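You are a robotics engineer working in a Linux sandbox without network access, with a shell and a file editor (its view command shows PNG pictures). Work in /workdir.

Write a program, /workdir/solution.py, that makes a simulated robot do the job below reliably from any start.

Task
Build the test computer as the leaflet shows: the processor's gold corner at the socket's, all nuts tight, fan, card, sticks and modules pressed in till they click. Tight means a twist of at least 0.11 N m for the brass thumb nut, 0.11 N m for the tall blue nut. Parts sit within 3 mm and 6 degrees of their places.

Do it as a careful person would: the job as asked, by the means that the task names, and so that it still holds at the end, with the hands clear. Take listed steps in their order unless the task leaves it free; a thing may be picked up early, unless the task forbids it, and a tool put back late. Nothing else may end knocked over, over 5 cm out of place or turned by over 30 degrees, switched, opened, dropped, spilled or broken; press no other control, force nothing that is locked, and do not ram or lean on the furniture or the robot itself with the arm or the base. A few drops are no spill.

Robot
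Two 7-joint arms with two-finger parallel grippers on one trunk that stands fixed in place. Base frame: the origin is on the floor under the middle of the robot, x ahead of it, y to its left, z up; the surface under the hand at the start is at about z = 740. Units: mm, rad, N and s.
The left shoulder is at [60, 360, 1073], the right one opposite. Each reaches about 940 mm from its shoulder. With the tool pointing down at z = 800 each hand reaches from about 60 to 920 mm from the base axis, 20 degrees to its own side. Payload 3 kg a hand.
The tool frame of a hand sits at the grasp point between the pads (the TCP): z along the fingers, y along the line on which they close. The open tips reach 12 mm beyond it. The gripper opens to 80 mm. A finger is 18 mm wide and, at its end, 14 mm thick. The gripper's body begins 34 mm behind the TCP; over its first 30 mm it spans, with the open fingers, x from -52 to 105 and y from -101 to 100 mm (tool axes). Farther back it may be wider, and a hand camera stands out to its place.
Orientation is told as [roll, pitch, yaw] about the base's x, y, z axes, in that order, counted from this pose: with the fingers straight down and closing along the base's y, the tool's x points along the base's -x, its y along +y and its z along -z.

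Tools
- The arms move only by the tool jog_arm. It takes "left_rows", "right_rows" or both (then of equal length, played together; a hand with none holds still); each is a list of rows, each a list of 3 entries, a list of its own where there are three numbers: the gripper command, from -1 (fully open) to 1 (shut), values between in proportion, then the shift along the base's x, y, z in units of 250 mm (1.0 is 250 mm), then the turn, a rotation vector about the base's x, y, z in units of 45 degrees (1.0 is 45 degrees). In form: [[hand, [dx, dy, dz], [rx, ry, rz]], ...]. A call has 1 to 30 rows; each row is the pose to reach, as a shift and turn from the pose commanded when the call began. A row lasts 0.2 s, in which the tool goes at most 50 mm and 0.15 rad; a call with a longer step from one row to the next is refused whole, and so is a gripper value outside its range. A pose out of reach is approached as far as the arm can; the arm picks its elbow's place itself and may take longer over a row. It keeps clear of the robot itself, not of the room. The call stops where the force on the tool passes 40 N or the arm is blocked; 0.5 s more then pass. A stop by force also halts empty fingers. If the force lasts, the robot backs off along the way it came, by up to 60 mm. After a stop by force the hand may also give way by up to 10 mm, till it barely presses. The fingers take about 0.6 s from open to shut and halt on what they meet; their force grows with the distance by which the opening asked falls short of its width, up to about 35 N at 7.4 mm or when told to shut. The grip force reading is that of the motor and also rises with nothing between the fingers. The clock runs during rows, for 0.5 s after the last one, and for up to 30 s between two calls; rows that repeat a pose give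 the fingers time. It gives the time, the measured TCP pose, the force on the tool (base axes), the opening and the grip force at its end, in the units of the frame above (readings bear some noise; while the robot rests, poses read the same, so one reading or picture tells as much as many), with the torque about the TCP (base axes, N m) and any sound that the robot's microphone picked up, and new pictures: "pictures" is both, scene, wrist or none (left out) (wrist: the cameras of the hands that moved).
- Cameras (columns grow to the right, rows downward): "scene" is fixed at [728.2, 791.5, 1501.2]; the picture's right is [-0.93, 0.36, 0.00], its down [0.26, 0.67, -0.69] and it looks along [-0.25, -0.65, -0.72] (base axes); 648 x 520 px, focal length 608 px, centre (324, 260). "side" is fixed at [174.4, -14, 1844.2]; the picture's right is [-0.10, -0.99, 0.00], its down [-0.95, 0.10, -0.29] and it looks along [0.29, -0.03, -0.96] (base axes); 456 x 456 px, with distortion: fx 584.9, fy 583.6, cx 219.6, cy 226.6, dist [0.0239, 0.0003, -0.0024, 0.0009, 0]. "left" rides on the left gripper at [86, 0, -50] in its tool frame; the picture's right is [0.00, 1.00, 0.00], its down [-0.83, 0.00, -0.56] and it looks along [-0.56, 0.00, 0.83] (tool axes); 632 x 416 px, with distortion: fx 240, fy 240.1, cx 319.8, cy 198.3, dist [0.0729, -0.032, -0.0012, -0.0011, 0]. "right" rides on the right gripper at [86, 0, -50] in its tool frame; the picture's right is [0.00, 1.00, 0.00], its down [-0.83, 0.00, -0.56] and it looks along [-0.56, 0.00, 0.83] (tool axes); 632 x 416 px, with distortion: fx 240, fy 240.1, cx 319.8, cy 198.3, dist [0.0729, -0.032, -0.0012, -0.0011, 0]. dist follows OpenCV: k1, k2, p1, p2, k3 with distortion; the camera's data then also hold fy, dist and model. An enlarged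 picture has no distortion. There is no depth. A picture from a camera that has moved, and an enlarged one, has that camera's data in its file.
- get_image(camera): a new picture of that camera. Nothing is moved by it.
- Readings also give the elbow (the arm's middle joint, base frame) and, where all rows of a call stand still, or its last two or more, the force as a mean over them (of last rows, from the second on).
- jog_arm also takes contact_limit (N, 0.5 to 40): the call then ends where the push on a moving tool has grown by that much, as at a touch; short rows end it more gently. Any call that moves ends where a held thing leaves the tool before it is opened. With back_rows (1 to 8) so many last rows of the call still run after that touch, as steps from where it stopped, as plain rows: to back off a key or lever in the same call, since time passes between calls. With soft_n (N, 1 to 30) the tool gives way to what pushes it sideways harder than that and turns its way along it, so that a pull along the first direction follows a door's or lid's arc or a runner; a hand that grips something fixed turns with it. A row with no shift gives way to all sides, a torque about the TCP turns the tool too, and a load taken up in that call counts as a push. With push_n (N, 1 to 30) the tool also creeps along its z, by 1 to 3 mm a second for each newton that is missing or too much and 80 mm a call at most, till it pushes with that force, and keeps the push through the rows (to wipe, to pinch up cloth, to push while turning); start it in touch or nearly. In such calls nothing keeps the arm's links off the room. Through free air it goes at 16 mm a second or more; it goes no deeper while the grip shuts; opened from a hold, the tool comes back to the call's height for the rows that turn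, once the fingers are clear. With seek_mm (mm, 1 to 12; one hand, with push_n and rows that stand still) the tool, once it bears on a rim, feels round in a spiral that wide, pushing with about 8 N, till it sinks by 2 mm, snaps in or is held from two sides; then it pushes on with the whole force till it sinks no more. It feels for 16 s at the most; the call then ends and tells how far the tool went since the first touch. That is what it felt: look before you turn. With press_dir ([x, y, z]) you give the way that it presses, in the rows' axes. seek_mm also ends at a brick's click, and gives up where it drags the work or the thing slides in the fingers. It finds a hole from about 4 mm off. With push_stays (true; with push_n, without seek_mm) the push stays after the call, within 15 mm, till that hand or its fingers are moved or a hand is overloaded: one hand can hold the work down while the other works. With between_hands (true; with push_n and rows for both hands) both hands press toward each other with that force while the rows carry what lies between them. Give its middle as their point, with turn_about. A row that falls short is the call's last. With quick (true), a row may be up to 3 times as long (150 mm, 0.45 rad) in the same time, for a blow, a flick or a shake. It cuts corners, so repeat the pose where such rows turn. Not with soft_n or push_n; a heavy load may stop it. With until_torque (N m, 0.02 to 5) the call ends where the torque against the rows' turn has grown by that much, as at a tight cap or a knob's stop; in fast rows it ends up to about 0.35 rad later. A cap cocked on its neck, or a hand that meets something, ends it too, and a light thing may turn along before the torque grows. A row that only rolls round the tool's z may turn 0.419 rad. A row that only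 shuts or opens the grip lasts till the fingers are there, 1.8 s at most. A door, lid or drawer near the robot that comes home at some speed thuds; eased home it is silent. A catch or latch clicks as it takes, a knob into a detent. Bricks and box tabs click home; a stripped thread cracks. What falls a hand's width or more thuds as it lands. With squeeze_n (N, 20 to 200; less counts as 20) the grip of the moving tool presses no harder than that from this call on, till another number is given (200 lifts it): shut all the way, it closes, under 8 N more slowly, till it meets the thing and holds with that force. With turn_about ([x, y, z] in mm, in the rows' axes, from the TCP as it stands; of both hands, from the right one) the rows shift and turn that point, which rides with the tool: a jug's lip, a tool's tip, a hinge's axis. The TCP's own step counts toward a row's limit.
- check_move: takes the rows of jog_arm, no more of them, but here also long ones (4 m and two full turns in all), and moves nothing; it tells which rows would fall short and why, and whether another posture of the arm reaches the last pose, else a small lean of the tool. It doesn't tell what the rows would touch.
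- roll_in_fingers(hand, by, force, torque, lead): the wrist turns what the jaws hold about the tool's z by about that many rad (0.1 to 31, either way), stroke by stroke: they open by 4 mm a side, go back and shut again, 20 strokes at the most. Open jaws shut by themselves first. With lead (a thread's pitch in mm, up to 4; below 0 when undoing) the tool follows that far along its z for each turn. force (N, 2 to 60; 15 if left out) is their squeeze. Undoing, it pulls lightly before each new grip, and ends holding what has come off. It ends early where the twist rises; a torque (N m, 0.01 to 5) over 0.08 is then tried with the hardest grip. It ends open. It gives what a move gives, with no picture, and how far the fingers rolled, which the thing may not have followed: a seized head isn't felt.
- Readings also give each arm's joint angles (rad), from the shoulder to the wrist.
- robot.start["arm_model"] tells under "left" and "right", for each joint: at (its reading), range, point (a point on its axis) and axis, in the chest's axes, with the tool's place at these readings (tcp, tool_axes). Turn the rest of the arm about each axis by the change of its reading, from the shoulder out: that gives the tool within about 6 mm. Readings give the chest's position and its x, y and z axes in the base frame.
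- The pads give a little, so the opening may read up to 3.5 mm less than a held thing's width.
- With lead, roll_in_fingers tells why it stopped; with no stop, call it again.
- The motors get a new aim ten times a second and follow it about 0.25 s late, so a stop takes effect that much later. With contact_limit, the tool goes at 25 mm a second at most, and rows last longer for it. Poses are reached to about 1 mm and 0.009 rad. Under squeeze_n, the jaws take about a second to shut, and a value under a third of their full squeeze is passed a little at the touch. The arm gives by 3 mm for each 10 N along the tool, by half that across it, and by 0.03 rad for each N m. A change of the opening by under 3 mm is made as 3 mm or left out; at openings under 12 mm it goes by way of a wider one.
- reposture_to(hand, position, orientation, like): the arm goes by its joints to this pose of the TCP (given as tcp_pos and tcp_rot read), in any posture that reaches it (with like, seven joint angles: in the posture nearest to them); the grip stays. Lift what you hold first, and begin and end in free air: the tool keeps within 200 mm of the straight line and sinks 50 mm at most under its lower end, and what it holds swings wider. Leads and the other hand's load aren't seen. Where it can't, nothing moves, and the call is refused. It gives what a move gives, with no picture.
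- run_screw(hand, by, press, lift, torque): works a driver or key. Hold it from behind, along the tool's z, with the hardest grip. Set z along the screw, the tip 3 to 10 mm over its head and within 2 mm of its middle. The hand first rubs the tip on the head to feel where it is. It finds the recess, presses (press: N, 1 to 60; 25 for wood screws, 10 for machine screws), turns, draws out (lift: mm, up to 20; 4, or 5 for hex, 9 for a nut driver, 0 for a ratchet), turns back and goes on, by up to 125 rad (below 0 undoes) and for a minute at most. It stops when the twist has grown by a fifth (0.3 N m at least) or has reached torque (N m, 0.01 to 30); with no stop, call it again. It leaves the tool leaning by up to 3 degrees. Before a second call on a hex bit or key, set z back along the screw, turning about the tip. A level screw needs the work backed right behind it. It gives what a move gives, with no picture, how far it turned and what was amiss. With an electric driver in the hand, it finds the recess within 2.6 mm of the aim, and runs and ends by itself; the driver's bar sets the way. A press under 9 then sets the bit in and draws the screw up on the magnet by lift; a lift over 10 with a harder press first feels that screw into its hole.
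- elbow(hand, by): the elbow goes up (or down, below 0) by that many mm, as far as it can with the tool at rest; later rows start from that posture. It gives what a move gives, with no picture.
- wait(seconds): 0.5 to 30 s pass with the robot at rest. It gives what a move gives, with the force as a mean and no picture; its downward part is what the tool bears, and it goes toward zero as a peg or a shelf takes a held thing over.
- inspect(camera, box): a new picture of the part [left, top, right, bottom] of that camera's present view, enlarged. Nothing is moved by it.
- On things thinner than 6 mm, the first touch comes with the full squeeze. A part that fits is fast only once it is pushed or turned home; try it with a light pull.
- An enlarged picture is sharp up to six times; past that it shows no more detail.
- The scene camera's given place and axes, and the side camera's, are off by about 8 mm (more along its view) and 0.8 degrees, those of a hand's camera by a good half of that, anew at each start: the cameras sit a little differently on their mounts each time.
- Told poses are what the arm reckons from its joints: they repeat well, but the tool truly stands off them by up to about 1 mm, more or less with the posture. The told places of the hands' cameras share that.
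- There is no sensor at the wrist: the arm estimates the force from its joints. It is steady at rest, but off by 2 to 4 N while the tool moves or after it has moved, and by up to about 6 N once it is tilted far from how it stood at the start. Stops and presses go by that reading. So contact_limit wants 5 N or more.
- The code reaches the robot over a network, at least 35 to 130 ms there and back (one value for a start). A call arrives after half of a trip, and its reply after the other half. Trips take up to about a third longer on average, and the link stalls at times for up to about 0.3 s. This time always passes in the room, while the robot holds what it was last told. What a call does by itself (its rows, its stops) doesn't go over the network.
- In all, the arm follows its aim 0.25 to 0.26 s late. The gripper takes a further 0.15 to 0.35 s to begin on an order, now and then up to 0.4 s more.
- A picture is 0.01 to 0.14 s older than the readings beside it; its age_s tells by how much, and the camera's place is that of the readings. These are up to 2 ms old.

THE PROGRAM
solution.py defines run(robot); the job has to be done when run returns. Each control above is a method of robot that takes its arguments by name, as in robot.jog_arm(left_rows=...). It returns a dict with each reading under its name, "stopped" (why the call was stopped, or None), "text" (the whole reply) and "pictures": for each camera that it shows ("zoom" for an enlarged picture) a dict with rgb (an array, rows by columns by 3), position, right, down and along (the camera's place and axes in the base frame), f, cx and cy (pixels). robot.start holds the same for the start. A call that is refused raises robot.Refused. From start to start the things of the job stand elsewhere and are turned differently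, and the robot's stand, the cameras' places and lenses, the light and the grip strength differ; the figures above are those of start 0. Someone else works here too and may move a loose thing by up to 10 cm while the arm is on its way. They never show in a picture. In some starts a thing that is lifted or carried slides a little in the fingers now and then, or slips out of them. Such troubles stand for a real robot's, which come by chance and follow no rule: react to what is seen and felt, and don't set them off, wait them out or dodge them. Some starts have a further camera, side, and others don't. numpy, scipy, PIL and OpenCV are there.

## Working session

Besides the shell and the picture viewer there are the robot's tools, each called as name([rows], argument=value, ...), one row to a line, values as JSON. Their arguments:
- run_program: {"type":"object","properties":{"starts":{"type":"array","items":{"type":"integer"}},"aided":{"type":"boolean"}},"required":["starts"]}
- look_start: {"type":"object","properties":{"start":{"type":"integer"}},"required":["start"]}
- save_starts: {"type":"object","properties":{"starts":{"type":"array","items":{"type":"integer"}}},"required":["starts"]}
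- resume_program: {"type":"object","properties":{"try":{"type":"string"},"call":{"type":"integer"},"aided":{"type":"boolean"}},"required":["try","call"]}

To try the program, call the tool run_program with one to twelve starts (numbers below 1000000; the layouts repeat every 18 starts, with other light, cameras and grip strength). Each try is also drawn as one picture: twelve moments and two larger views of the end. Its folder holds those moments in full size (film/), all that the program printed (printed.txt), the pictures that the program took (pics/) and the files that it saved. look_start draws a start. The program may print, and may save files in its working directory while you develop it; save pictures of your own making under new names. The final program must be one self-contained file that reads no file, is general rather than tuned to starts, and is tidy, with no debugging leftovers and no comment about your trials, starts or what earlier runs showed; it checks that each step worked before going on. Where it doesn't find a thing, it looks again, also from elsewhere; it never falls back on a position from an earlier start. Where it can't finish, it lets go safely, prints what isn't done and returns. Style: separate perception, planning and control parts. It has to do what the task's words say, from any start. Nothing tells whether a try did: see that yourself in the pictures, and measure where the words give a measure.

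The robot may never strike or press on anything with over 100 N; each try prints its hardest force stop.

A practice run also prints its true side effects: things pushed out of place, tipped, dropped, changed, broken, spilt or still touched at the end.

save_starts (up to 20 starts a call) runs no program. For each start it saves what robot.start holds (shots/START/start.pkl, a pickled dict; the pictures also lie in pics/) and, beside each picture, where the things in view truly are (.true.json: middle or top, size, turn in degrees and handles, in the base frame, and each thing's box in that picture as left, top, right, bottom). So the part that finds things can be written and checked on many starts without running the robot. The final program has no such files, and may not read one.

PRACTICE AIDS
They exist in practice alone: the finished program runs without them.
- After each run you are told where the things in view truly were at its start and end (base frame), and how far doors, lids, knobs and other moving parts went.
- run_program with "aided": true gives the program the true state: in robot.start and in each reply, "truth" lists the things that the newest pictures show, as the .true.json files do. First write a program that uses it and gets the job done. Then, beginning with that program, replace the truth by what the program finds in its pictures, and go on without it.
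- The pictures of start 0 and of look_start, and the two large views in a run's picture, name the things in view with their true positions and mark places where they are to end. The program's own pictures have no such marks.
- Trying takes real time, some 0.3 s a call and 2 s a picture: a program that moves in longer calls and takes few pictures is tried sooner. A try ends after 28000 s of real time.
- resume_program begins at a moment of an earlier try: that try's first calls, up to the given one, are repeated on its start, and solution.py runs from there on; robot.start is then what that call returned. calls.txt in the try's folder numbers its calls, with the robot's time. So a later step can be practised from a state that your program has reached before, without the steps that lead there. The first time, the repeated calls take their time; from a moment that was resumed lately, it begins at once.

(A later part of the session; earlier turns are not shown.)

```bash
cd /workdir; ls; wc -l src/* dev/*.py; cat dev/build.sh; cat src/00_head.py src/10_geom.py
```

```text
__pycache__
dev
mosaic.py
pics
runs
shots
solution.py
src
start0
v
    18 src/00_head.py
   186 src/10_geom.py
    42 src/20_robot.py
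   159 src/22_parts.py
   226 src/30_view.py
    14 src/32_camera.py
   152 src/34_find.py
   105 src/36_scene.py
    61 src/40_arm.py
   121 src/50_hand.py
    79 dev/ba.py
    63 dev/base0.py
     6 dev/c0.py
    29 dev/cal.py
    13 dev/e1.py
    69 dev/e10.py
    39 dev/e11.py
    43 dev/e12.py
    17 dev/e2.py
    31 dev/e3.py
    24 dev/e4.py
    25 dev/e5.py
    35 dev/e6.py
    30 dev/e7.py
    39 dev/e8.py
    29 dev/e9.py
    12 dev/f0.py
    32 dev/hook.py
    15 dev/k0.py
    99 dev/lib.py
    57 dev/m1.py
    15 dev/m2.py
    13 dev/mont.py
    33 dev/t1.py
    33 dev/x0.py
  1964 total
#!/bin/bash
# build.sh [extra files]: solution.py = src + extras
cd /workdir; cat src/*.py "$@" | sed -e :a -e '/^\n*$/{$d;N;ba' -e '}' > solution.py; python3 -m py_compile solution.py
"""Builds the test computer of the leaflet with two arms and their hand cameras.

The file has these parts, each using only the ones before it:
geometry, the shapes of things, perception, planning, control and the job's steps.
Lengths are in mm and angles in degrees unless a name says otherwise.
"""
import copy
import itertools

import cv2
import numpy as np
from scipy.spatial.transform import Rotation


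class Trouble(Exception):
    """A step did not work and cannot be mended where it was noticed."""


# ---------------------------------------------------------------------------
# Geometry
# ---------------------------------------------------------------------------

UP = np.array([0.0, 0.0, 1.0])
DOWNWARD = np.diag([-1.0, 1.0, -1.0, 1.0])


def shift(x=0.0, y=0.0, z=0.0):
    pose = np.eye(4)
    pose[:3, 3] = x, y, z
    return pose


def turn(x=0.0, y=0.0, z=0.0):
    """The pose of a rotation vector."""
    pose = np.eye(4)
    pose[:3, :3] = Rotation.from_rotvec([x, y, z], degrees=True).as_matrix()
    return pose


def inverse(pose):
    back = np.eye(4)
    back[:3, :3] = pose[:3, :3].T
    back[:3, 3] = -pose[:3, :3].T @ pose[:3, 3]
    return back


def carry(pose, points):
    return np.asarray(points, float) @ pose[:3, :3].T + pose[:3, 3]


def placed(pose, position):
    """The same orientation at another position."""
    moved = pose.copy()
    moved[:3, 3] = position
    return moved


def turn_between(start, end):
    """The rotation vector, in the outer axes, that takes one orientation to the other."""
    return Rotation.from_matrix(end[:3, :3] @ start[:3, :3].T).as_rotvec(degrees=True)


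def length(vector):
    return float(np.linalg.norm(vector))


def unit(vectors):
    vectors = np.asarray(vectors, float)
    return vectors / np.maximum(np.linalg.norm(vectors, axis=-1, keepdims=True), 1e-9)


def wrap(angle, period=360.0):
    return (angle + period / 2) % period - period / 2


def heading(vector):
    return float(np.degrees(np.arctan2(vector[1], vector[0])))


def angle_between(first, second):
    return float(np.degrees(np.arccos(np.clip(unit(first) @ unit(second), -1, 1))))


def aligning(start, end):
    """The least rotation that takes one direction to the other."""
    return turn(*unit(np.cross(start, end)) * angle_between(start, end))


class Solid:
    """A convex prism. Without height it is a mark on a surface.

    tint names its colour; show tells which edges a camera may rely on:
    'all', 'outline', 'top' or 'none'.
    """

    def __init__(self, outline, low, high, tint=None, show='all', at=None):
        outline = np.array(outline, float)
        at = np.eye(4) if at is None else at
        ahead = np.roll(outline, -1, 0)
        if np.sum(outline[:, 0] * ahead[:, 1] - outline[:, 1] * ahead[:, 0]) < 0:
            outline = outline[::-1]
        count = len(outline)
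        along = unit(np.roll(outline, -1, 0) - outline)
        normals = np.vstack([np.c_[along[:, 1], -along[:, 0], np.zeros(count)], UP, -UP])
        top = carry(at, np.c_[outline, np.full(count, high)])
        bottom = carry(at, np.c_[outline, np.full(count, low)])
        self.tint, self.show, self.flat = tint, show, high <= low
        self.corners = np.vstack([top, bottom])
        self.middle = self.corners.mean(0)
        self.radius = np.linalg.norm(self.corners - self.middle, axis=1).max()
        self.normals = normals @ at[:3, :3].T
        self.levels = np.sum(self.normals * np.vstack([top, top[0], bottom[0]]), 1)
        side = np.arange(count)
        self.starts = np.vstack([top, bottom, bottom])
        self.ends = np.vstack([np.roll(top, -1, 0), np.roll(bottom, -1, 0), top])
        self.faces = np.c_[np.r_[side, side, side],
                           np.r_[np.full(count, count), np.full(count, count + 1), np.roll(side, 1)]]
        self.group = np.repeat([0, 1, 2], count)
        self.smooth = (self.group == 2) & (count > 12)

    def moved(self, pose):
        other = copy.copy(self)
        other.corners, other.middle, other.starts, other.ends = (
            carry(pose, points) for points in (self.corners, self.middle, self.starts, self.ends))
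        other.normals = self.normals @ pose[:3, :3].T
        other.levels = self.levels + other.normals @ pose[:3, 3]
        return other

    def distance(self, points):
        """A lower bound of each point's distance, negative inside."""
        return (points @ self.normals.T - self.levels).max(-1)

    def skin(self, gap=3.0):
        """Points on the edges, and more sparsely all over the faces."""
        points = [np.linspace(start, end, int(length(end - start) / gap) + 2)
                  for start, end in zip(self.starts, self.ends)]
        top, bottom = np.split(self.corners, 2)
        reach = np.arange(-self.radius, self.radius, 2.5 * gap)
        across = unit(top[1] - top[0])
        grid = np.array(list(itertools.product(reach, reach))) @ [across, np.cross(self.normals[-2], across)]
        grid = grid[self.distance(self.middle + grid) < 0]
        rim = np.vstack(points[:len(top)]) - top.mean(0)
        points += [ring.mean(0) + grid for ring in (top, bottom)]
        points += [middle + rim[::2] for middle in
                   np.linspace(top.mean(0), bottom.mean(0), int(length(top[0] - bottom[0]) / (2.5 * gap)) + 2)]
        points = np.vstack(points)
        return points[np.unique(np.round(points / (0.6 * gap)), axis=0, return_index=True)[1]]

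    def hides(self, eye, points, margin):
        """Which points the solid, grown by margin, hides from the eye."""
        room = self.levels + margin - self.normals @ eye
        rate = (points - eye) @ self.normals.T
        with np.errstate(divide='ignore', invalid='ignore'):
            crossing = room / rate
        enter = np.where(rate < 0, crossing, 0.0).max(1)
        leave = np.where(rate >= 0, crossing, 1.0).min(1)
        return enter < np.minimum(leave, 1.0)

    def edges_from(self, eye):
        """The edges to be seen from the eye: starts, ends and which are on the outline."""
        facing = self.normals @ eye > self.levels
        first, second = facing[self.faces].T
        if self.flat:
            keep = (self.group == 0) & second
            return self.starts[keep], self.ends[keep], np.ones(keep.sum(), bool)
        outline = first != second
        keep = {'all': outline | (first & second & ~self.smooth), 'outline': outline,
                'top': (self.group == 0) & second}[self.show]
        return self.starts[keep], self.ends[keep], outline[keep]


def moved(solids, pose):
    return [solid.moved(pose) for solid in solids]


def box(xs, ys, zs, tint=None, show='all', at=None):
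    outline = [(xs[0], ys[0]), (xs[1], ys[0]), (xs[1], ys[1]), (xs[0], ys[1])]
    return Solid(outline, zs[0], zs[1], tint, show, at)


def block(x, y, long, wide, zs, tint=None, show='all'):
    return box((x - long / 2, x + long / 2), (y - wide / 2, y + wide / 2), zs, tint, show)


def rod(x, y, diameter, zs, tint=None, show='all', at=None):
    angles = np.linspace(0, 2 * np.pi, 32, endpoint=False)
    outline = np.c_[np.cos(angles), np.sin(angles)] * diameter / 2 * 1.003 + (x, y)
    return Solid(outline, zs[0], zs[1], tint, show, at)


class Seam:
    """A lone straight edge that a camera may rely on."""

    flat, show, tint = True, 'all', None

    def __init__(self, start, end):
        self.starts, self.ends = np.array([start], float), np.array([end], float)
        self.middle = (self.starts[0] + self.ends[0]) / 2
        self.radius = length(self.ends[0] - self.middle)

    def edges_from(self, eye):
        return self.starts, self.ends, np.array([False])
```

```bash
cd /workdir; cat src/20_robot.py src/22_parts.py
```

```text
# ---------------------------------------------------------------------------
# Shapes: the hand
# ---------------------------------------------------------------------------

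TABLE = 740.0
OPEN = 80.0
FINGER_TIP = 12.0
CAMERA_MOUNT = shift(86, 0, -50) @ turn(y=-34.25) @ turn(z=90)
# Outlines in (y, z) become prisms along x in this frame.
ALONG_X = np.array([[0, 0, 1, 0], [1, 0, 0, 0], [0, 1, 0, 0], [0, 0, 0, 1.0]])
# Outlines in (z, x) become prisms along y in this frame.
ALONG_Y = np.array([[0, 1, 0, 0], [0, 0, 1, 0], [1, 0, 0, 0], [0, 0, 0, 1.0]])

# Crisp edges of one finger, with y counted outward from its pad's face.
FINGER_SEAMS = [((7, 1.5, 11), (7, 12.5, 11)), ((9, 9.42, -4.6), (9, 9.42, 6.4)),
                ((9, 14.32, -4.6), (9, 14.32, 6.4)), ((-9, 0.7, -5.54), (-9, 7, -5.54)),
                ((8, 8.02, -6.19), (-8, 8.02, -6.19)), ((9.04, 15.64, -6.15), (9.93, 21.72, -16.65)),
                ((-8.83, 7.97, -6.15), (-9.9, 15.19, -18.65)), ((-9, 0.12, -5.1), (-9, 0.12, 0.4))]
PAD_OUTLINE = [(-6, -9), (7.5, -9), (11, -7), (12, -4), (12, 4), (11, 7), (7.5, 9), (-6, 9)]
SHANK_OUTLINE = [(8, -6), (15.6, -6), (27, -25), (27, -35), (14, -35)]
HAND_BODY = [box((-22, 22), (-102, 102), (-100, -34)), box((-53, -20), (-20, 20), (-90, -42)),
             box((68, 110), (-18, 18), (-82, -38)), box((20, 75), (-8, 8), (-100, -60)),
             rod(0, 0, 110, (-210, -95))]


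def finger_seams(width):
    return [Seam(*[(x, side * (y + width / 2), z) for x, y, z in seam]) for seam in FINGER_SEAMS for side in (-1, 1)]


def finger_solids(width):
    solids = []
    for side in (-1, 1):
        solids.append(Solid(PAD_OUTLINE, *sorted((side * width / 2, side * (width / 2 + 14.3))), at=ALONG_Y))
        solids.append(Solid([(side * (y + width / 2), z) for y, z in SHANK_OUTLINE], -10.5, 10.5, at=ALONG_X))
    return solids


def tool_pose(position, yaw=0.0, pitch=0.0):
    """The tool pointing down, turned by yaw; a pitch brings its camera's view nearer to straight down."""
    return shift(*position) @ turn(z=yaw) @ turn(y=pitch) @ DOWNWARD


# ---------------------------------------------------------------------------
# Shapes: the parts and the bench
#
# Each part is drawn as it sits in the finished computer: x away from the frame's
# label, z up, the origin in the middle of its underside.
# ---------------------------------------------------------------------------

def chamfered(long, wide, corner):
    x, y = long / 2, wide / 2
    return [(corner - x, -y), (x - corner, -y), (x, corner - y), (x, y - corner),
            (x - corner, y), (corner - x, y), (-x, y - corner), (-x, corner - y)]


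class Pinch:
    """A way to take a part: the spot between the pads, the part's width there and the axis on
    which they close. The TCP may stay short of the spot by up to slack."""

    def __init__(self, spot, width, axis, slack):
        self.spot, self.width, self.slack = np.array(spot, float), width, slack
        self.axis = np.eye(3)['xyz'.index(axis)]


class Kind:
    """What is known of a sort of part.

    tints are the colours that give it away, turns the yaws at which it looks and fits the same
    (ANY_TURN for a round one) and lies the other ways in which it may come to rest.
    """

    def __init__(self, name, count, solids, tints, pinches=(), turns=(0,), lies=()):
        self.name, self.count, self.solids, self.tints = name, count, solids, tints
        self.pinches, self.turns, self.round = pinches, turns, turns is ANY_TURN
        self.bodies = [solid for solid in solids if not solid.flat]
        self.corners = np.vstack([solid.corners for solid in self.bodies])
        self.middle = (self.corners.min(0) + self.corners.max(0)) / 2
        self.radius = np.linalg.norm(self.corners - self.middle, axis=1).max()
        self.skin = np.vstack([solid.skin() for solid in self.bodies])
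        self.rests = [np.eye(4)] + [self.resting(pose @ shift(*-self.middle)) for pose in lies]

    def resting(self, pose):
        """The pose, lowered or raised till the part rests on the level of the origin."""
        return shift(z=-carry(pose, self.corners)[:, 2].min()) @ pose


ANY_TURN = tuple(range(0, 360, 15))
CORNER_STUDS = [(x, y) for x in (76, -76) for y in (96, -96)]
RAIL_TOP, FRAME_STUD_TOP, SPACER_HEIGHT = 28.0, 53.5, 14.0
BOARD_TOP, SOCKET_FLOOR, SLOT_FLOOR, BOARD_STUD_TOP = 1.6, 5.6, 3.5, 31.4
SOCKET = (0, -18)
SINK_STUDS = [(0, 32), (0, -68)]
STICK_SLOTS = [(46, -18), (-46, -18)]
CARD_SLOT, RED_SLOT, PURPLE_SLOT, YELLOW_SLOT = (0.3, 74), (70, 46), (-70, 30), (-70, -44)
PROCESSOR_TOP, SINK_EAR_TOP, SINK_TOP = 5.0, 7.5, 25.8

FRAME = Kind('frame', 1, [
    *[block(x, 0, 19.4, 240, (8, 27.6), 'dark', 'outline') for x in (-76, 76)],
    *[block(0, y, 132.6, 19.4, (8, 27.6), 'dark', 'outline') for y in (-59.7, 59.7)],
    *[block(x, y, 11.4, 15.9, (RAIL_TOP, RAIL_TOP), 'light') for x, y in CORNER_STUDS],
    *[rod(x, y, 5, (RAIL_TOP, FRAME_STUD_TOP), None, 'outline') for x, y in CORNER_STUDS],
    *[rod(x, y, 18, (0, 8), None, 'none') for x, y in CORNER_STUDS],
    box((14, 22), (-22, 22), (86.3, 86.3), 'orange', 'none', turn(y=-90)),
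], ['dark'], turns=(0, 180))

BOARD = Kind('mainboard', 1, [
    block(0, 0, 170, 212, (0.2, BOARD_TOP), 'light', 'outline'),
    block(74.5, -18, 20.4, 75.5, (BOARD_TOP, 28.3)),
    *[rod(x, y, size, (BOARD_TOP, BOARD_TOP), tint) for x, y in CORNER_STUDS
      for size, tint in ((10.9, 'gold'), (6.1, None))],
    *[block(*slot, 6.9, 139, (BOARD_TOP, 8.6), 'dark', 'outline') for slot in STICK_SLOTS],
    block(*CARD_SLOT, 61.6, 8, (BOARD_TOP, 11.5), 'dark', 'outline'),
    block(*PURPLE_SLOT, 6.9, 25.5, (BOARD_TOP, 8.6), 'dark', 'outline'),
    block(*YELLOW_SLOT, 15.4, 56.2, (BOARD_TOP, 12.6), 'dark', 'outline'),
    block(*RED_SLOT, 10.5, 18.2, (BOARD_TOP, 11.5), None, 'outline'),
    block(*SOCKET, 46, 46, (BOARD_TOP, SOCKET_FLOOR), 'dark', 'outline'),
    block(*SOCKET, 32.1, 32.1, (SOCKET_FLOOR, SOCKET_FLOOR), 'gold'),
    Solid([(-17.5, 14.6), (-32.3, 14.6), (-32.3, -0.2)], BOARD_TOP, BOARD_TOP, 'gold'),
    block(-19.9, 94, 29.9, 13.9, (BOARD_TOP, 6.4)), rod(30, 94, 19.4, (BOARD_TOP, 4.4), None, 'outline'),
    block(0, -90, 70, 20, (BOARD_TOP, 10), None, 'none'),
    *[rod(x, y, 10, (BOARD_TOP, 13.1), None, 'none') for x, y in SINK_STUDS],
    *[rod(x, y, 5, (13.1, BOARD_STUD_TOP), None, 'none') for x, y in SINK_STUDS],
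], ['light'], [Pinch((74.5, -10, 25), 20.4, 'x', 4)])

SPACER = Kind('spacer', 4, [
    rod(0, 0, 14, (0, SPACER_HEIGHT), 'orange', 'outline'), rod(0, 0, 5.9, (SPACER_HEIGHT, SPACER_HEIGHT)),
], ['orange'], [Pinch((0, 0, 10), 14, 'y', 8)], ANY_TURN, [turn(y=90), turn(y=-90)])

BRASS_NUT = Kind('brass nut', 4, [
    rod(0, 0, 13.4, (0, 3.7), 'gold', 'outline'), rod(0, 0, 18.5, (3.7, 14.8), 'gold', 'outline'),
    rod(0, 0, 5.6, (14.8, 14.8)), rod(0, 0, 5.6, (0, 0), at=turn(x=180)),
], ['gold'], [Pinch((0, 0, 12), 18.5, 'y', 8)], ANY_TURN, [turn(y=90), turn(y=180)])

BLUE_NUT = Kind('blue nut', 2, [
    rod(0, 0, 13, (0, 20), 'blue', 'outline'), rod(0, 0, 18.6, (20, 31), 'blue', 'outline'),
    rod(0, 0, 5.6, (31, 31)), rod(0, 0, 5.6, (0, 0), at=turn(x=180)),
], ['blue'], [Pinch((0, 0, 26), 18.6, 'y', 8)], ANY_TURN, [turn(y=81.5), turn(y=180)])

PROCESSOR = Kind('processor', 1, [
    Solid([(-19.9, -19.9), (19.9, -19.9), (19.9, 19.9), (-14, 19.9), (-19.9, 14)], 0, 1.6, 'green', 'outline'),
    Solid(chamfered(33, 33, 1.7), 1.6, 4.6, 'grey', 'outline'),
    Solid([(-14.6, 14.6), (-14.6, 2.9), (-2.9, 14.6)], PROCESSOR_TOP, PROCESSOR_TOP, 'gold'),
], ['green'], [Pinch((0, 0, 11.3), 40, axis, 0) for axis in 'yx'])

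SINK = Kind('heat sink', 1, [
    block(0, 0, 56.2, 58.2, (3.5, SINK_TOP), 'grey', 'outline'), block(0, 0, 18.1, 118.2, (3.5, SINK_EAR_TOP), 'grey'),
    block(0, 0, 34, 34, (0, 3.5), None, 'none'),
    *[rod(0, y, 6.1, (SINK_EAR_TOP, SINK_EAR_TOP)) for y in (-50, 50)],
    *[block(x * a, y * b, c, d, (SINK_TOP, 29.3), 'dark', 'outline') for x in (-1, 1) for y in (-1, 1)
      for a, b, c, d in ((26.7, 22.7, 2.3, 10.3), (22.7, 26.7, 10.3, 2.3))],
], ['grey'], [Pinch((0, 0, 22), 56.2, 'x', 6), Pinch((0, 0, 24), 58.2, 'y', 6)], (0, 180))

FAN = Kind('fan', 1, [
    Solid(chamfered(50, 50, 3.2), 0, 14.9, 'grey'), rod(0, 0, 46.8, (14.9, 14.9)),
    rod(0, 0, 15.4, (14.9, 14.9), 'blue', 'none'),
    *[rod(x, y, 4.7, (14.9, 14.9)) for x in (-20, 20) for y in (-20, 20)],
], ['grey', 'blue'], [Pinch((0, 0, 15), 50, axis, 4) for axis in 'xy'], (0, 90, 180, 270))

STICK = Kind('memory stick', 2, [
    Solid([(-63.7, 4.9), (63.7, 4.9), (63.7, 30.6), (-63.7, 30.6)], -3.3, 3.3, 'blue', 'outline', ALONG_X),
    Solid([(10.5, 30.6), (63.5, 30.6), (60.2, 34), (14.4, 34)], -3.3, 3.3, 'blue', 'outline', ALONG_X),
    Solid([(-25.3, 30.6), (-63.5, 30.6), (-60.2, 34), (-29.1, 34)], -3.3, 3.3, 'blue', 'outline', ALONG_X),
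    block(0, 0, 1.3, 133.4, (0, 16), None, 'none'),
], ['blue'], [Pinch((0, 0, 28), 6.6, 'x', 6)], lies=[turn(y=90), turn(y=-90)])

CARD = Kind('network card', 1, [
    box((-46.1, 46.1), (-0.8, 0.8), (9, 62.2), 'green', 'outline'),
    box((-16, 16), (-7, 7), (26.3, 58.6), 'grey', 'outline'),
    box((26.5, 45.4), (-6, -0.8), (21, 36)), box((-28.2, 28.2), (-0.8, 0.8), (0, 9), None, 'none'),
], ['green'], [Pinch((0, 0, 50), 14, 'y', 6)], lies=[turn(x=90), turn(x=-90)])

RED = Kind('red module', 1, [
    Solid(chamfered(8.6, 17.7, 1.6), 10, 41.2, 'red', 'outline'), block(0, 0, 4.5, 12.2, (0, 10), None, 'none'),
], ['red'], [Pinch((0, 0, 35), 17.8, 'y', 8)], (0, 180), [turn(y=90)])

PURPLE = Kind('purple module', 1, [
    Solid(chamfered(7.8, 21.8, 0.6), 6, 45.5, 'purple', 'outline'), block(0, 0, 1.6, 20.2, (0, 6), None, 'none'),
], ['purple'], [Pinch((0, 0, 39), 21.8, 'y', 8)], (0, 180), [turn(y=90)])

YELLOW = Kind('yellow module', 1, [
    block(0, 0, 13, 52, (13.5, 37.5), 'gold', 'outline'),
    block(0, 0, 9.7, 51, (0, 9.9), 'grey', 'outline'), block(0, 0, 13, 52, (9.9, 13.5), 'grey', 'outline'),
    box((20.5, 30.5), (-4.8, 4.8), (6.5, 6.5), 'dark', 'none', turn(y=-90)),
], ['gold'], [Pinch((0, 0, 28), 52, 'y', 8)], lies=[turn(y=90), turn(y=-90)])

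KINDS = [BOARD, FRAME, STICK, CARD, YELLOW, PROCESSOR, SINK, FAN, RED, PURPLE, BLUE_NUT, BRASS_NUT, SPACER]

# The bench and what is fixed on it, about the middle of the parts tray.
TRAY_TOP = 5.0
TRAY = Kind('tray', 1, [block(0, 0, 199, 249, (0, TRAY_TOP), 'tan', 'outline')], ['tan'], turns=(0, 180))
BENCH_X, BENCH_Y = (-235, 305), (-300, 850)
PEDESTAL = block(-61.7, 84.5, 30, 30, (TRAY_TOP, 14))
HOLDERS = [block(40.3, -40.3, 10, 141, (TRAY_TOP, 15)), block(82.3, -40.3, 10, 141, (TRAY_TOP, 15)),
           block(40.5, 92.3, 64, 9, (TRAY_TOP, 16)), block(-12.1, 4.6, 12, 28, (TRAY_TOP, 16)),
           block(-67.9, -95.4, 9, 17, (TRAY_TOP, 14)), block(-12.3, -73.5, 15, 56, (TRAY_TOP, 15))]
BOARD_REST = [block(-4.5, 555, 121, 150, (0, 4)), block(-4.5, 495, 121, 16, (4, 16)), block(-4.5, 615, 121, 16, (4, 16))]
LEAFLET = Solid([(0, 107), (0, 305), (335, 305)], 64, 491, at=ALONG_Y)
WALLS = [box((BENCH_X[1], 900), (-900, 1500), (-300, 1500)), box((-900, 900), (-900, BENCH_Y[0]), (-300, 1500))]
BENCH_TOP = box(BENCH_X, (BENCH_Y[0], 1500), (-50, 0))
```

```bash
cd /workdir; cat src/30_view.py src/32_camera.py
```

```text
# ---------------------------------------------------------------------------
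# Perception: pictures and the fitting of shapes to their edges
# ---------------------------------------------------------------------------

# Hue, its tolerance and the least saturation of each colour that things have.
HUES = {'teal': (184, 16, 0.22), 'orange': (21, 11, 0.55), 'gold': (46, 13, 0.48),
        'red': (2, 12, 0.5), 'blue': (219, 14, 0.42), 'purple': (270, 24, 0.3),
        'green': (138, 24, 0.38), 'tan': (38, 12, 0.2)}


def ramp(values, start, end):
    return np.clip((values - start) / (end - start), 0, 1)


class View:
    """A picture without distortion, taken from a known place."""

    def __init__(self, picture, camera, balance=(1.0, 1.0, 1.0), blockers=()):
        self.rgb = picture['rgb'].astype(np.float32) * np.float32(balance)
        self.focal = picture['f']
        self.centre = np.array([picture['cx'], picture['cy']]) - 0.5
        self.camera = camera
        self.eye = camera[:3, 3]
        self.blockers = list(blockers)
        self._tints = {}

    def behind(self, blockers):
        """The same view with more things in its way."""
        other = copy.copy(self)
        other.blockers = self.blockers + list(blockers)
        return other

    def project(self, points):
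        local = (np.asarray(points, float) - self.eye) @ self.camera[:3, :3]
        depth = np.maximum(local[..., 2:], 1.0)
        return local[..., :2] / depth * self.focal + self.centre

    def inside(self, pixels, border=0.0):
        size = np.array(self.rgb.shape[1::-1]) - 1
        return np.all((pixels >= border) & (pixels <= size - border), -1)

    def on_level(self, pixels, height):
        """Where the rays of these pixels meet a level plane."""
        flat = (np.asarray(pixels, float) - self.centre) / self.focal
        rays = np.concatenate([flat, np.ones_like(flat[..., :1])], -1) @ self.camera[:3, :3].T
        return self.eye + rays * (height - self.eye[2]) / np.minimum(rays[..., 2:], -1e-3)

    def hidden(self, points, margin=0.5):
        """Which points lie behind the things that stand in this view's way."""
        covered = np.zeros(len(points), bool)
        for solids, pose in self.blockers:
            back = inverse(pose)
            eye, local = carry(back, self.eye), carry(back, points)
            ways = unit(local - eye)
            for solid in solids:
                toward = solid.middle - eye
                near = (ways @ toward) ** 2 > toward @ toward - (solid.radius + 2 * margin) ** 2
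                if near.any() and not solid.flat and solid.distance(eye) > margin:
                    covered[near] |= solid.hides(eye, local[near], margin)
        return covered

    def tint(self, name):
        """How well each pixel has the named colour, from 0 to 1."""
        if name not in self._tints:
            if 'hsv' not in self._tints:
                self._tints['hsv'] = cv2.split(cv2.cvtColor(cv2.GaussianBlur(self.rgb, (0, 0), 0.7),
                                                            cv2.COLOR_RGB2HSV))
            hue, saturation, value = self._tints['hsv']
            if name in HUES:
                middle, tolerance, least = HUES[name]
                fit = (ramp(np.abs(wrap(hue - middle)), tolerance + 4, tolerance - 4)
                       * ramp(saturation, least - 0.07, least + 0.07) * ramp(value, 14, 30))
            elif name == 'dark':
                fit = ramp(value, 130, 20)
            elif name == 'light':
                fit = ramp(value, 40, 190) * ramp(saturation, 0.45, 0.2)
            else:
                fit = ramp(saturation * value / (value + 20), 0.27, 0.13)
            self._tints[name] = fit.astype(np.float32)
        return self._tints[name]


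def read(image, pixels):
    pixels = pixels.astype(np.float32)
    return cv2.remap(image, pixels[..., 0], pixels[..., 1], cv2.INTER_LINEAR, borderMode=cv2.BORDER_REPLICATE)


def edge_points(solids, pose, view, most=500):
    """Points on a shape's visible edges: place, outward way in the picture, tint and solid."""
    eye = carry(inverse(pose), view.eye)
    shown = [(index, solid, *solid.edges_from(eye)) for index, solid in enumerate(solids) if solid.show != 'none']
    starts, ends, outline = (np.concatenate([entry[k] for entry in shown]) for k in (2, 3, 4))
    owner = np.concatenate([np.full(len(entry[2]), entry[0]) for entry in shown])
    first, last = view.project(carry(pose, starts)), view.project(carry(pose, ends))
    reach = np.r_[0, np.cumsum(np.minimum(np.linalg.norm(last - first, axis=1), 800))]
    step = max(2.5, reach[-1] / (1.6 * most))
    marks = np.arange(step / 2, reach[-1], step)
    edge = np.searchsorted(reach, marks) - 1
    share = (marks - reach[edge]) / (reach[edge + 1] - reach[edge])
    points = starts[edge] + (ends - starts)[edge] * share[:, None]
    world = carry(pose, points)
    pixels = view.project(world)
    keep = view.inside(pixels, 3) & ~view.hidden(world)
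    for solid in solids:
        if not solid.flat:
            keep &= ~solid.hides(eye, points, -0.04)
    edge, points, pixels = edge[keep], points[keep], pixels[keep]
    normals = unit((last - first)[edge] @ [[0, 1], [-1, 0]])
    middles = view.project(carry(pose, [solid.middle for solid in solids]))[owner[edge]]
    normals *= np.where(np.sum(normals * (pixels - middles), 1) < 0, -1, 1)[:, None]
    tints = np.array([solid.tint or '' for solid in solids])[owner[edge]]
    return points, normals, np.where(outline[edge], tints, ''), owner[edge]


class Evidence:
    """The picture's edge strength along the normals of a shape's edge points."""

    def __init__(self, solids, pose, view, reach, most):
        self.view = view
        self.points, self.normals, tints, self.owner = edge_points(solids, pose, view, most)
        self.pixels = view.project(carry(pose, self.points))
        self.scale = view.focal / max(length(carry(pose, self.points.mean(0)) - view.eye), 1.0) if len(tints) else 1.0
        self.step = max(0.75, reach * self.scale / 22)
        self.offsets = np.arange(-24, 25) * self.step
        self.strength = np.zeros((len(tints), len(self.offsets)), np.float32)
        if not len(tints):
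            return
        lines = self.pixels[:, None] + self.normals[:, None] * self.offsets[:, None]
        across = self.normals[:, None, ::-1] * [1, -1] * 1.2 * self.step
        image = cv2.GaussianBlur(view.rgb, (0, 0), 0.75 * self.step + 0.2)
        colours = (read(image, lines) + read(image, lines + across) + read(image, lines - across)) / 3
        self.slope = np.linalg.norm(np.gradient(colours, axis=1), axis=2) * view.inside(lines)
        contrast = self.slope / np.sqrt(colours.mean(2) + 15)
        self.strength = contrast ** 2 / (contrast ** 2 + 0.45 ** 2)
        gap = self.normals[:, None] * max(2.5, 1.5 * self.step)
        for name in set(tints) - {''}:
            own = tints == name
            change = read(view.tint(name), (lines - gap)[own]) - read(view.tint(name), (lines + gap)[own])
            self.strength[own] *= ramp(change, -0.02, 0.3)
        self.strength[tints == ''] *= 0.6
        self.best = np.where(tints == '', 0.6, 1.0)

    def moved(self, pose):
        """How far each point has gone along its normal at this pose, in pixels."""
        return np.sum((self.view.project(carry(pose, self.points)) - self.pixels) * self.normals, 1)

    def rates(self, pose, basis):
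        """Pixels of travel along the normals for each unit of each free motion."""
        here = self.moved(pose)
        return np.stack([(self.moved(nudged(pose, way * 0.01)) - here) / 0.01 for way in basis], 1)

    def nearest(self, pose, width):
        """For each point the way to the likeliest edge near it, and that edge's strength."""
        slope, rows = self.slope, np.arange(len(self.points))
        peak = np.zeros_like(slope, bool)
        peak[:, 1:-1] = (slope[:, 1:-1] >= slope[:, :-2]) & (slope[:, 1:-1] > slope[:, 2:])
        away = self.offsets - self.moved(pose)[:, None]
        merit = peak * self.strength * slope ** 0.3 * np.exp(-0.5 * (away / width) ** 2)
        index = np.clip(merit.argmax(1), 1, len(self.offsets) - 2)
        before, at, after = (slope[rows, index + k] for k in (-1, 0, 1))
        fine = np.clip(0.5 * (before - after) / np.minimum(before - 2 * at + after, -1e-6), -0.5, 0.5)
        return away[rows, index] + fine * self.step, self.strength[rows, index] * peak[rows, index]


def nudged(pose, motion):
    """The pose after a small shift and turn in its own axes."""
    return pose @ shift(*motion[:3]) @ turn(*motion[3:])


def search_pose(proofs, pose, basis):
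    """The mix of free motions that brings most edge points onto edges."""
    random = np.random.default_rng(1)
    rates = np.vstack([proof.rates(pose, basis) / proof.step for proof in proofs]).astype(np.float32)
    strength = np.vstack([proof.strength for proof in proofs])
    rows = np.arange(len(rates)) * strength.shape[1]
    seeds = np.zeros((1, len(basis)))
    for spread, blur, count in ((0.55, 1.6, 1500), (0.16, 1.1, 700), (0.05, 0.7, 400)):
        table = cv2.GaussianBlur(strength, (9, 1), blur)
        table[:, [0, -1]] = 0
        trials = seeds[random.integers(len(seeds), size=count)] + random.normal(0, spread, (count, len(basis)))
        trials = np.vstack([seeds, trials]).astype(np.float32)
        columns = np.clip(trials @ rates.T + 24.5, 0, 48).astype(np.int32)
        scores = table.ravel()[columns + rows].mean(1) - 0.004 * np.sum(trials ** 2, 1)
        seeds = trials[np.argsort(-scores)[:8]]
    return nudged(pose, seeds[0] @ basis)


def settle_pose(proofs, pose, basis, widths):
    """Robust least squares onto the nearest edges; also gives the share of edges that were met."""
    rates = np.vstack([proof.rates(pose, basis) / proof.step for proof in proofs])
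    total = np.zeros(len(basis))
    for width in widths:
        found = [proof.nearest(pose, width * proof.step) for proof in proofs]
        error = np.concatenate([way / proof.step for (way, _), proof in zip(found, proofs)])
        strength = np.concatenate([merit for _, merit in found])
        weight = strength / (1 + (error / width) ** 2) ** 2
        stiffness = rates.T @ (rates * weight[:, None]) + 25 * np.eye(len(basis))
        change = np.linalg.solve(stiffness, rates.T @ (weight * error) - 25 * total)
        total += change
        pose = nudged(pose, change @ basis)
    met = strength * np.exp(-0.5 * (error / 2.0) ** 2)
    return pose, float(met.sum() / sum(proof.best.sum() for proof in proofs))


def fit_shape(sights, pose, doubt, rounds=3, most=500):
    """Fit a shape to pictures, from a guess.

    sights pairs each view with the solids that it shows; doubt gives how far the guess may be
    off along and about the shape's own axes (0 holds it). Gives the pose and a score up to 1.
    """
    basis = np.diag(np.array(doubt, float))[np.array(doubt) > 0]
    size = max(length(solid.middle) + solid.radius for solid in sights[0][1] if solid.show != 'none')
    reach = 1.2 * max(doubt[:3]) + np.radians(max(doubt[3:])) * size * 0.8
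    score = 0.0
    for stage in range(rounds):
        shrink = 0.3 ** stage
        proofs = [Evidence(solids, pose, view, reach * shrink, most) for view, solids in sights]
        proofs = [proof for proof in proofs if len(proof.points) > 5]
        if not proofs:
            return pose, 0.0
        if stage == 0 or (stage == 1 and max(proof.step for proof in proofs) > 0.9):
            pose = search_pose(proofs, pose, basis * shrink)
        pose, score = settle_pose(proofs, pose, basis, (2.0, 1.5, 1.2, 1.0, 1.0))
    return pose, score


def fit_camera(sights):
    """The camera's pose on the hand and its white balance, from views of the grey fingers."""
    pose, _ = fit_shape(sights, np.eye(4), (10, 7, 10, 0, 0, 0), rounds=2)
    pose, score = fit_shape(sights, pose, (1.5, 1.5, 1.5, 1, 1, 1))
    pose, score = fit_shape(sights, pose, (1, 1, 1, 1, 1, 1), rounds=2)
    greys = []
    for view, seams in sights:
        spots = [seam.middle + (0, 2.4 * np.sign(seam.middle[1]), 0) for seam in seams[2:4]]
        pixels = view.project(carry(pose, spots))
        greys += list(read(cv2.blur(view.rgb, (7, 7)), pixels[None])[0][view.inside(pixels, 5)])
    grey = np.mean(greys, 0) if greys else np.ones(3)
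    return inverse(pose) @ CAMERA_MOUNT, grey.mean() / grey, score
```

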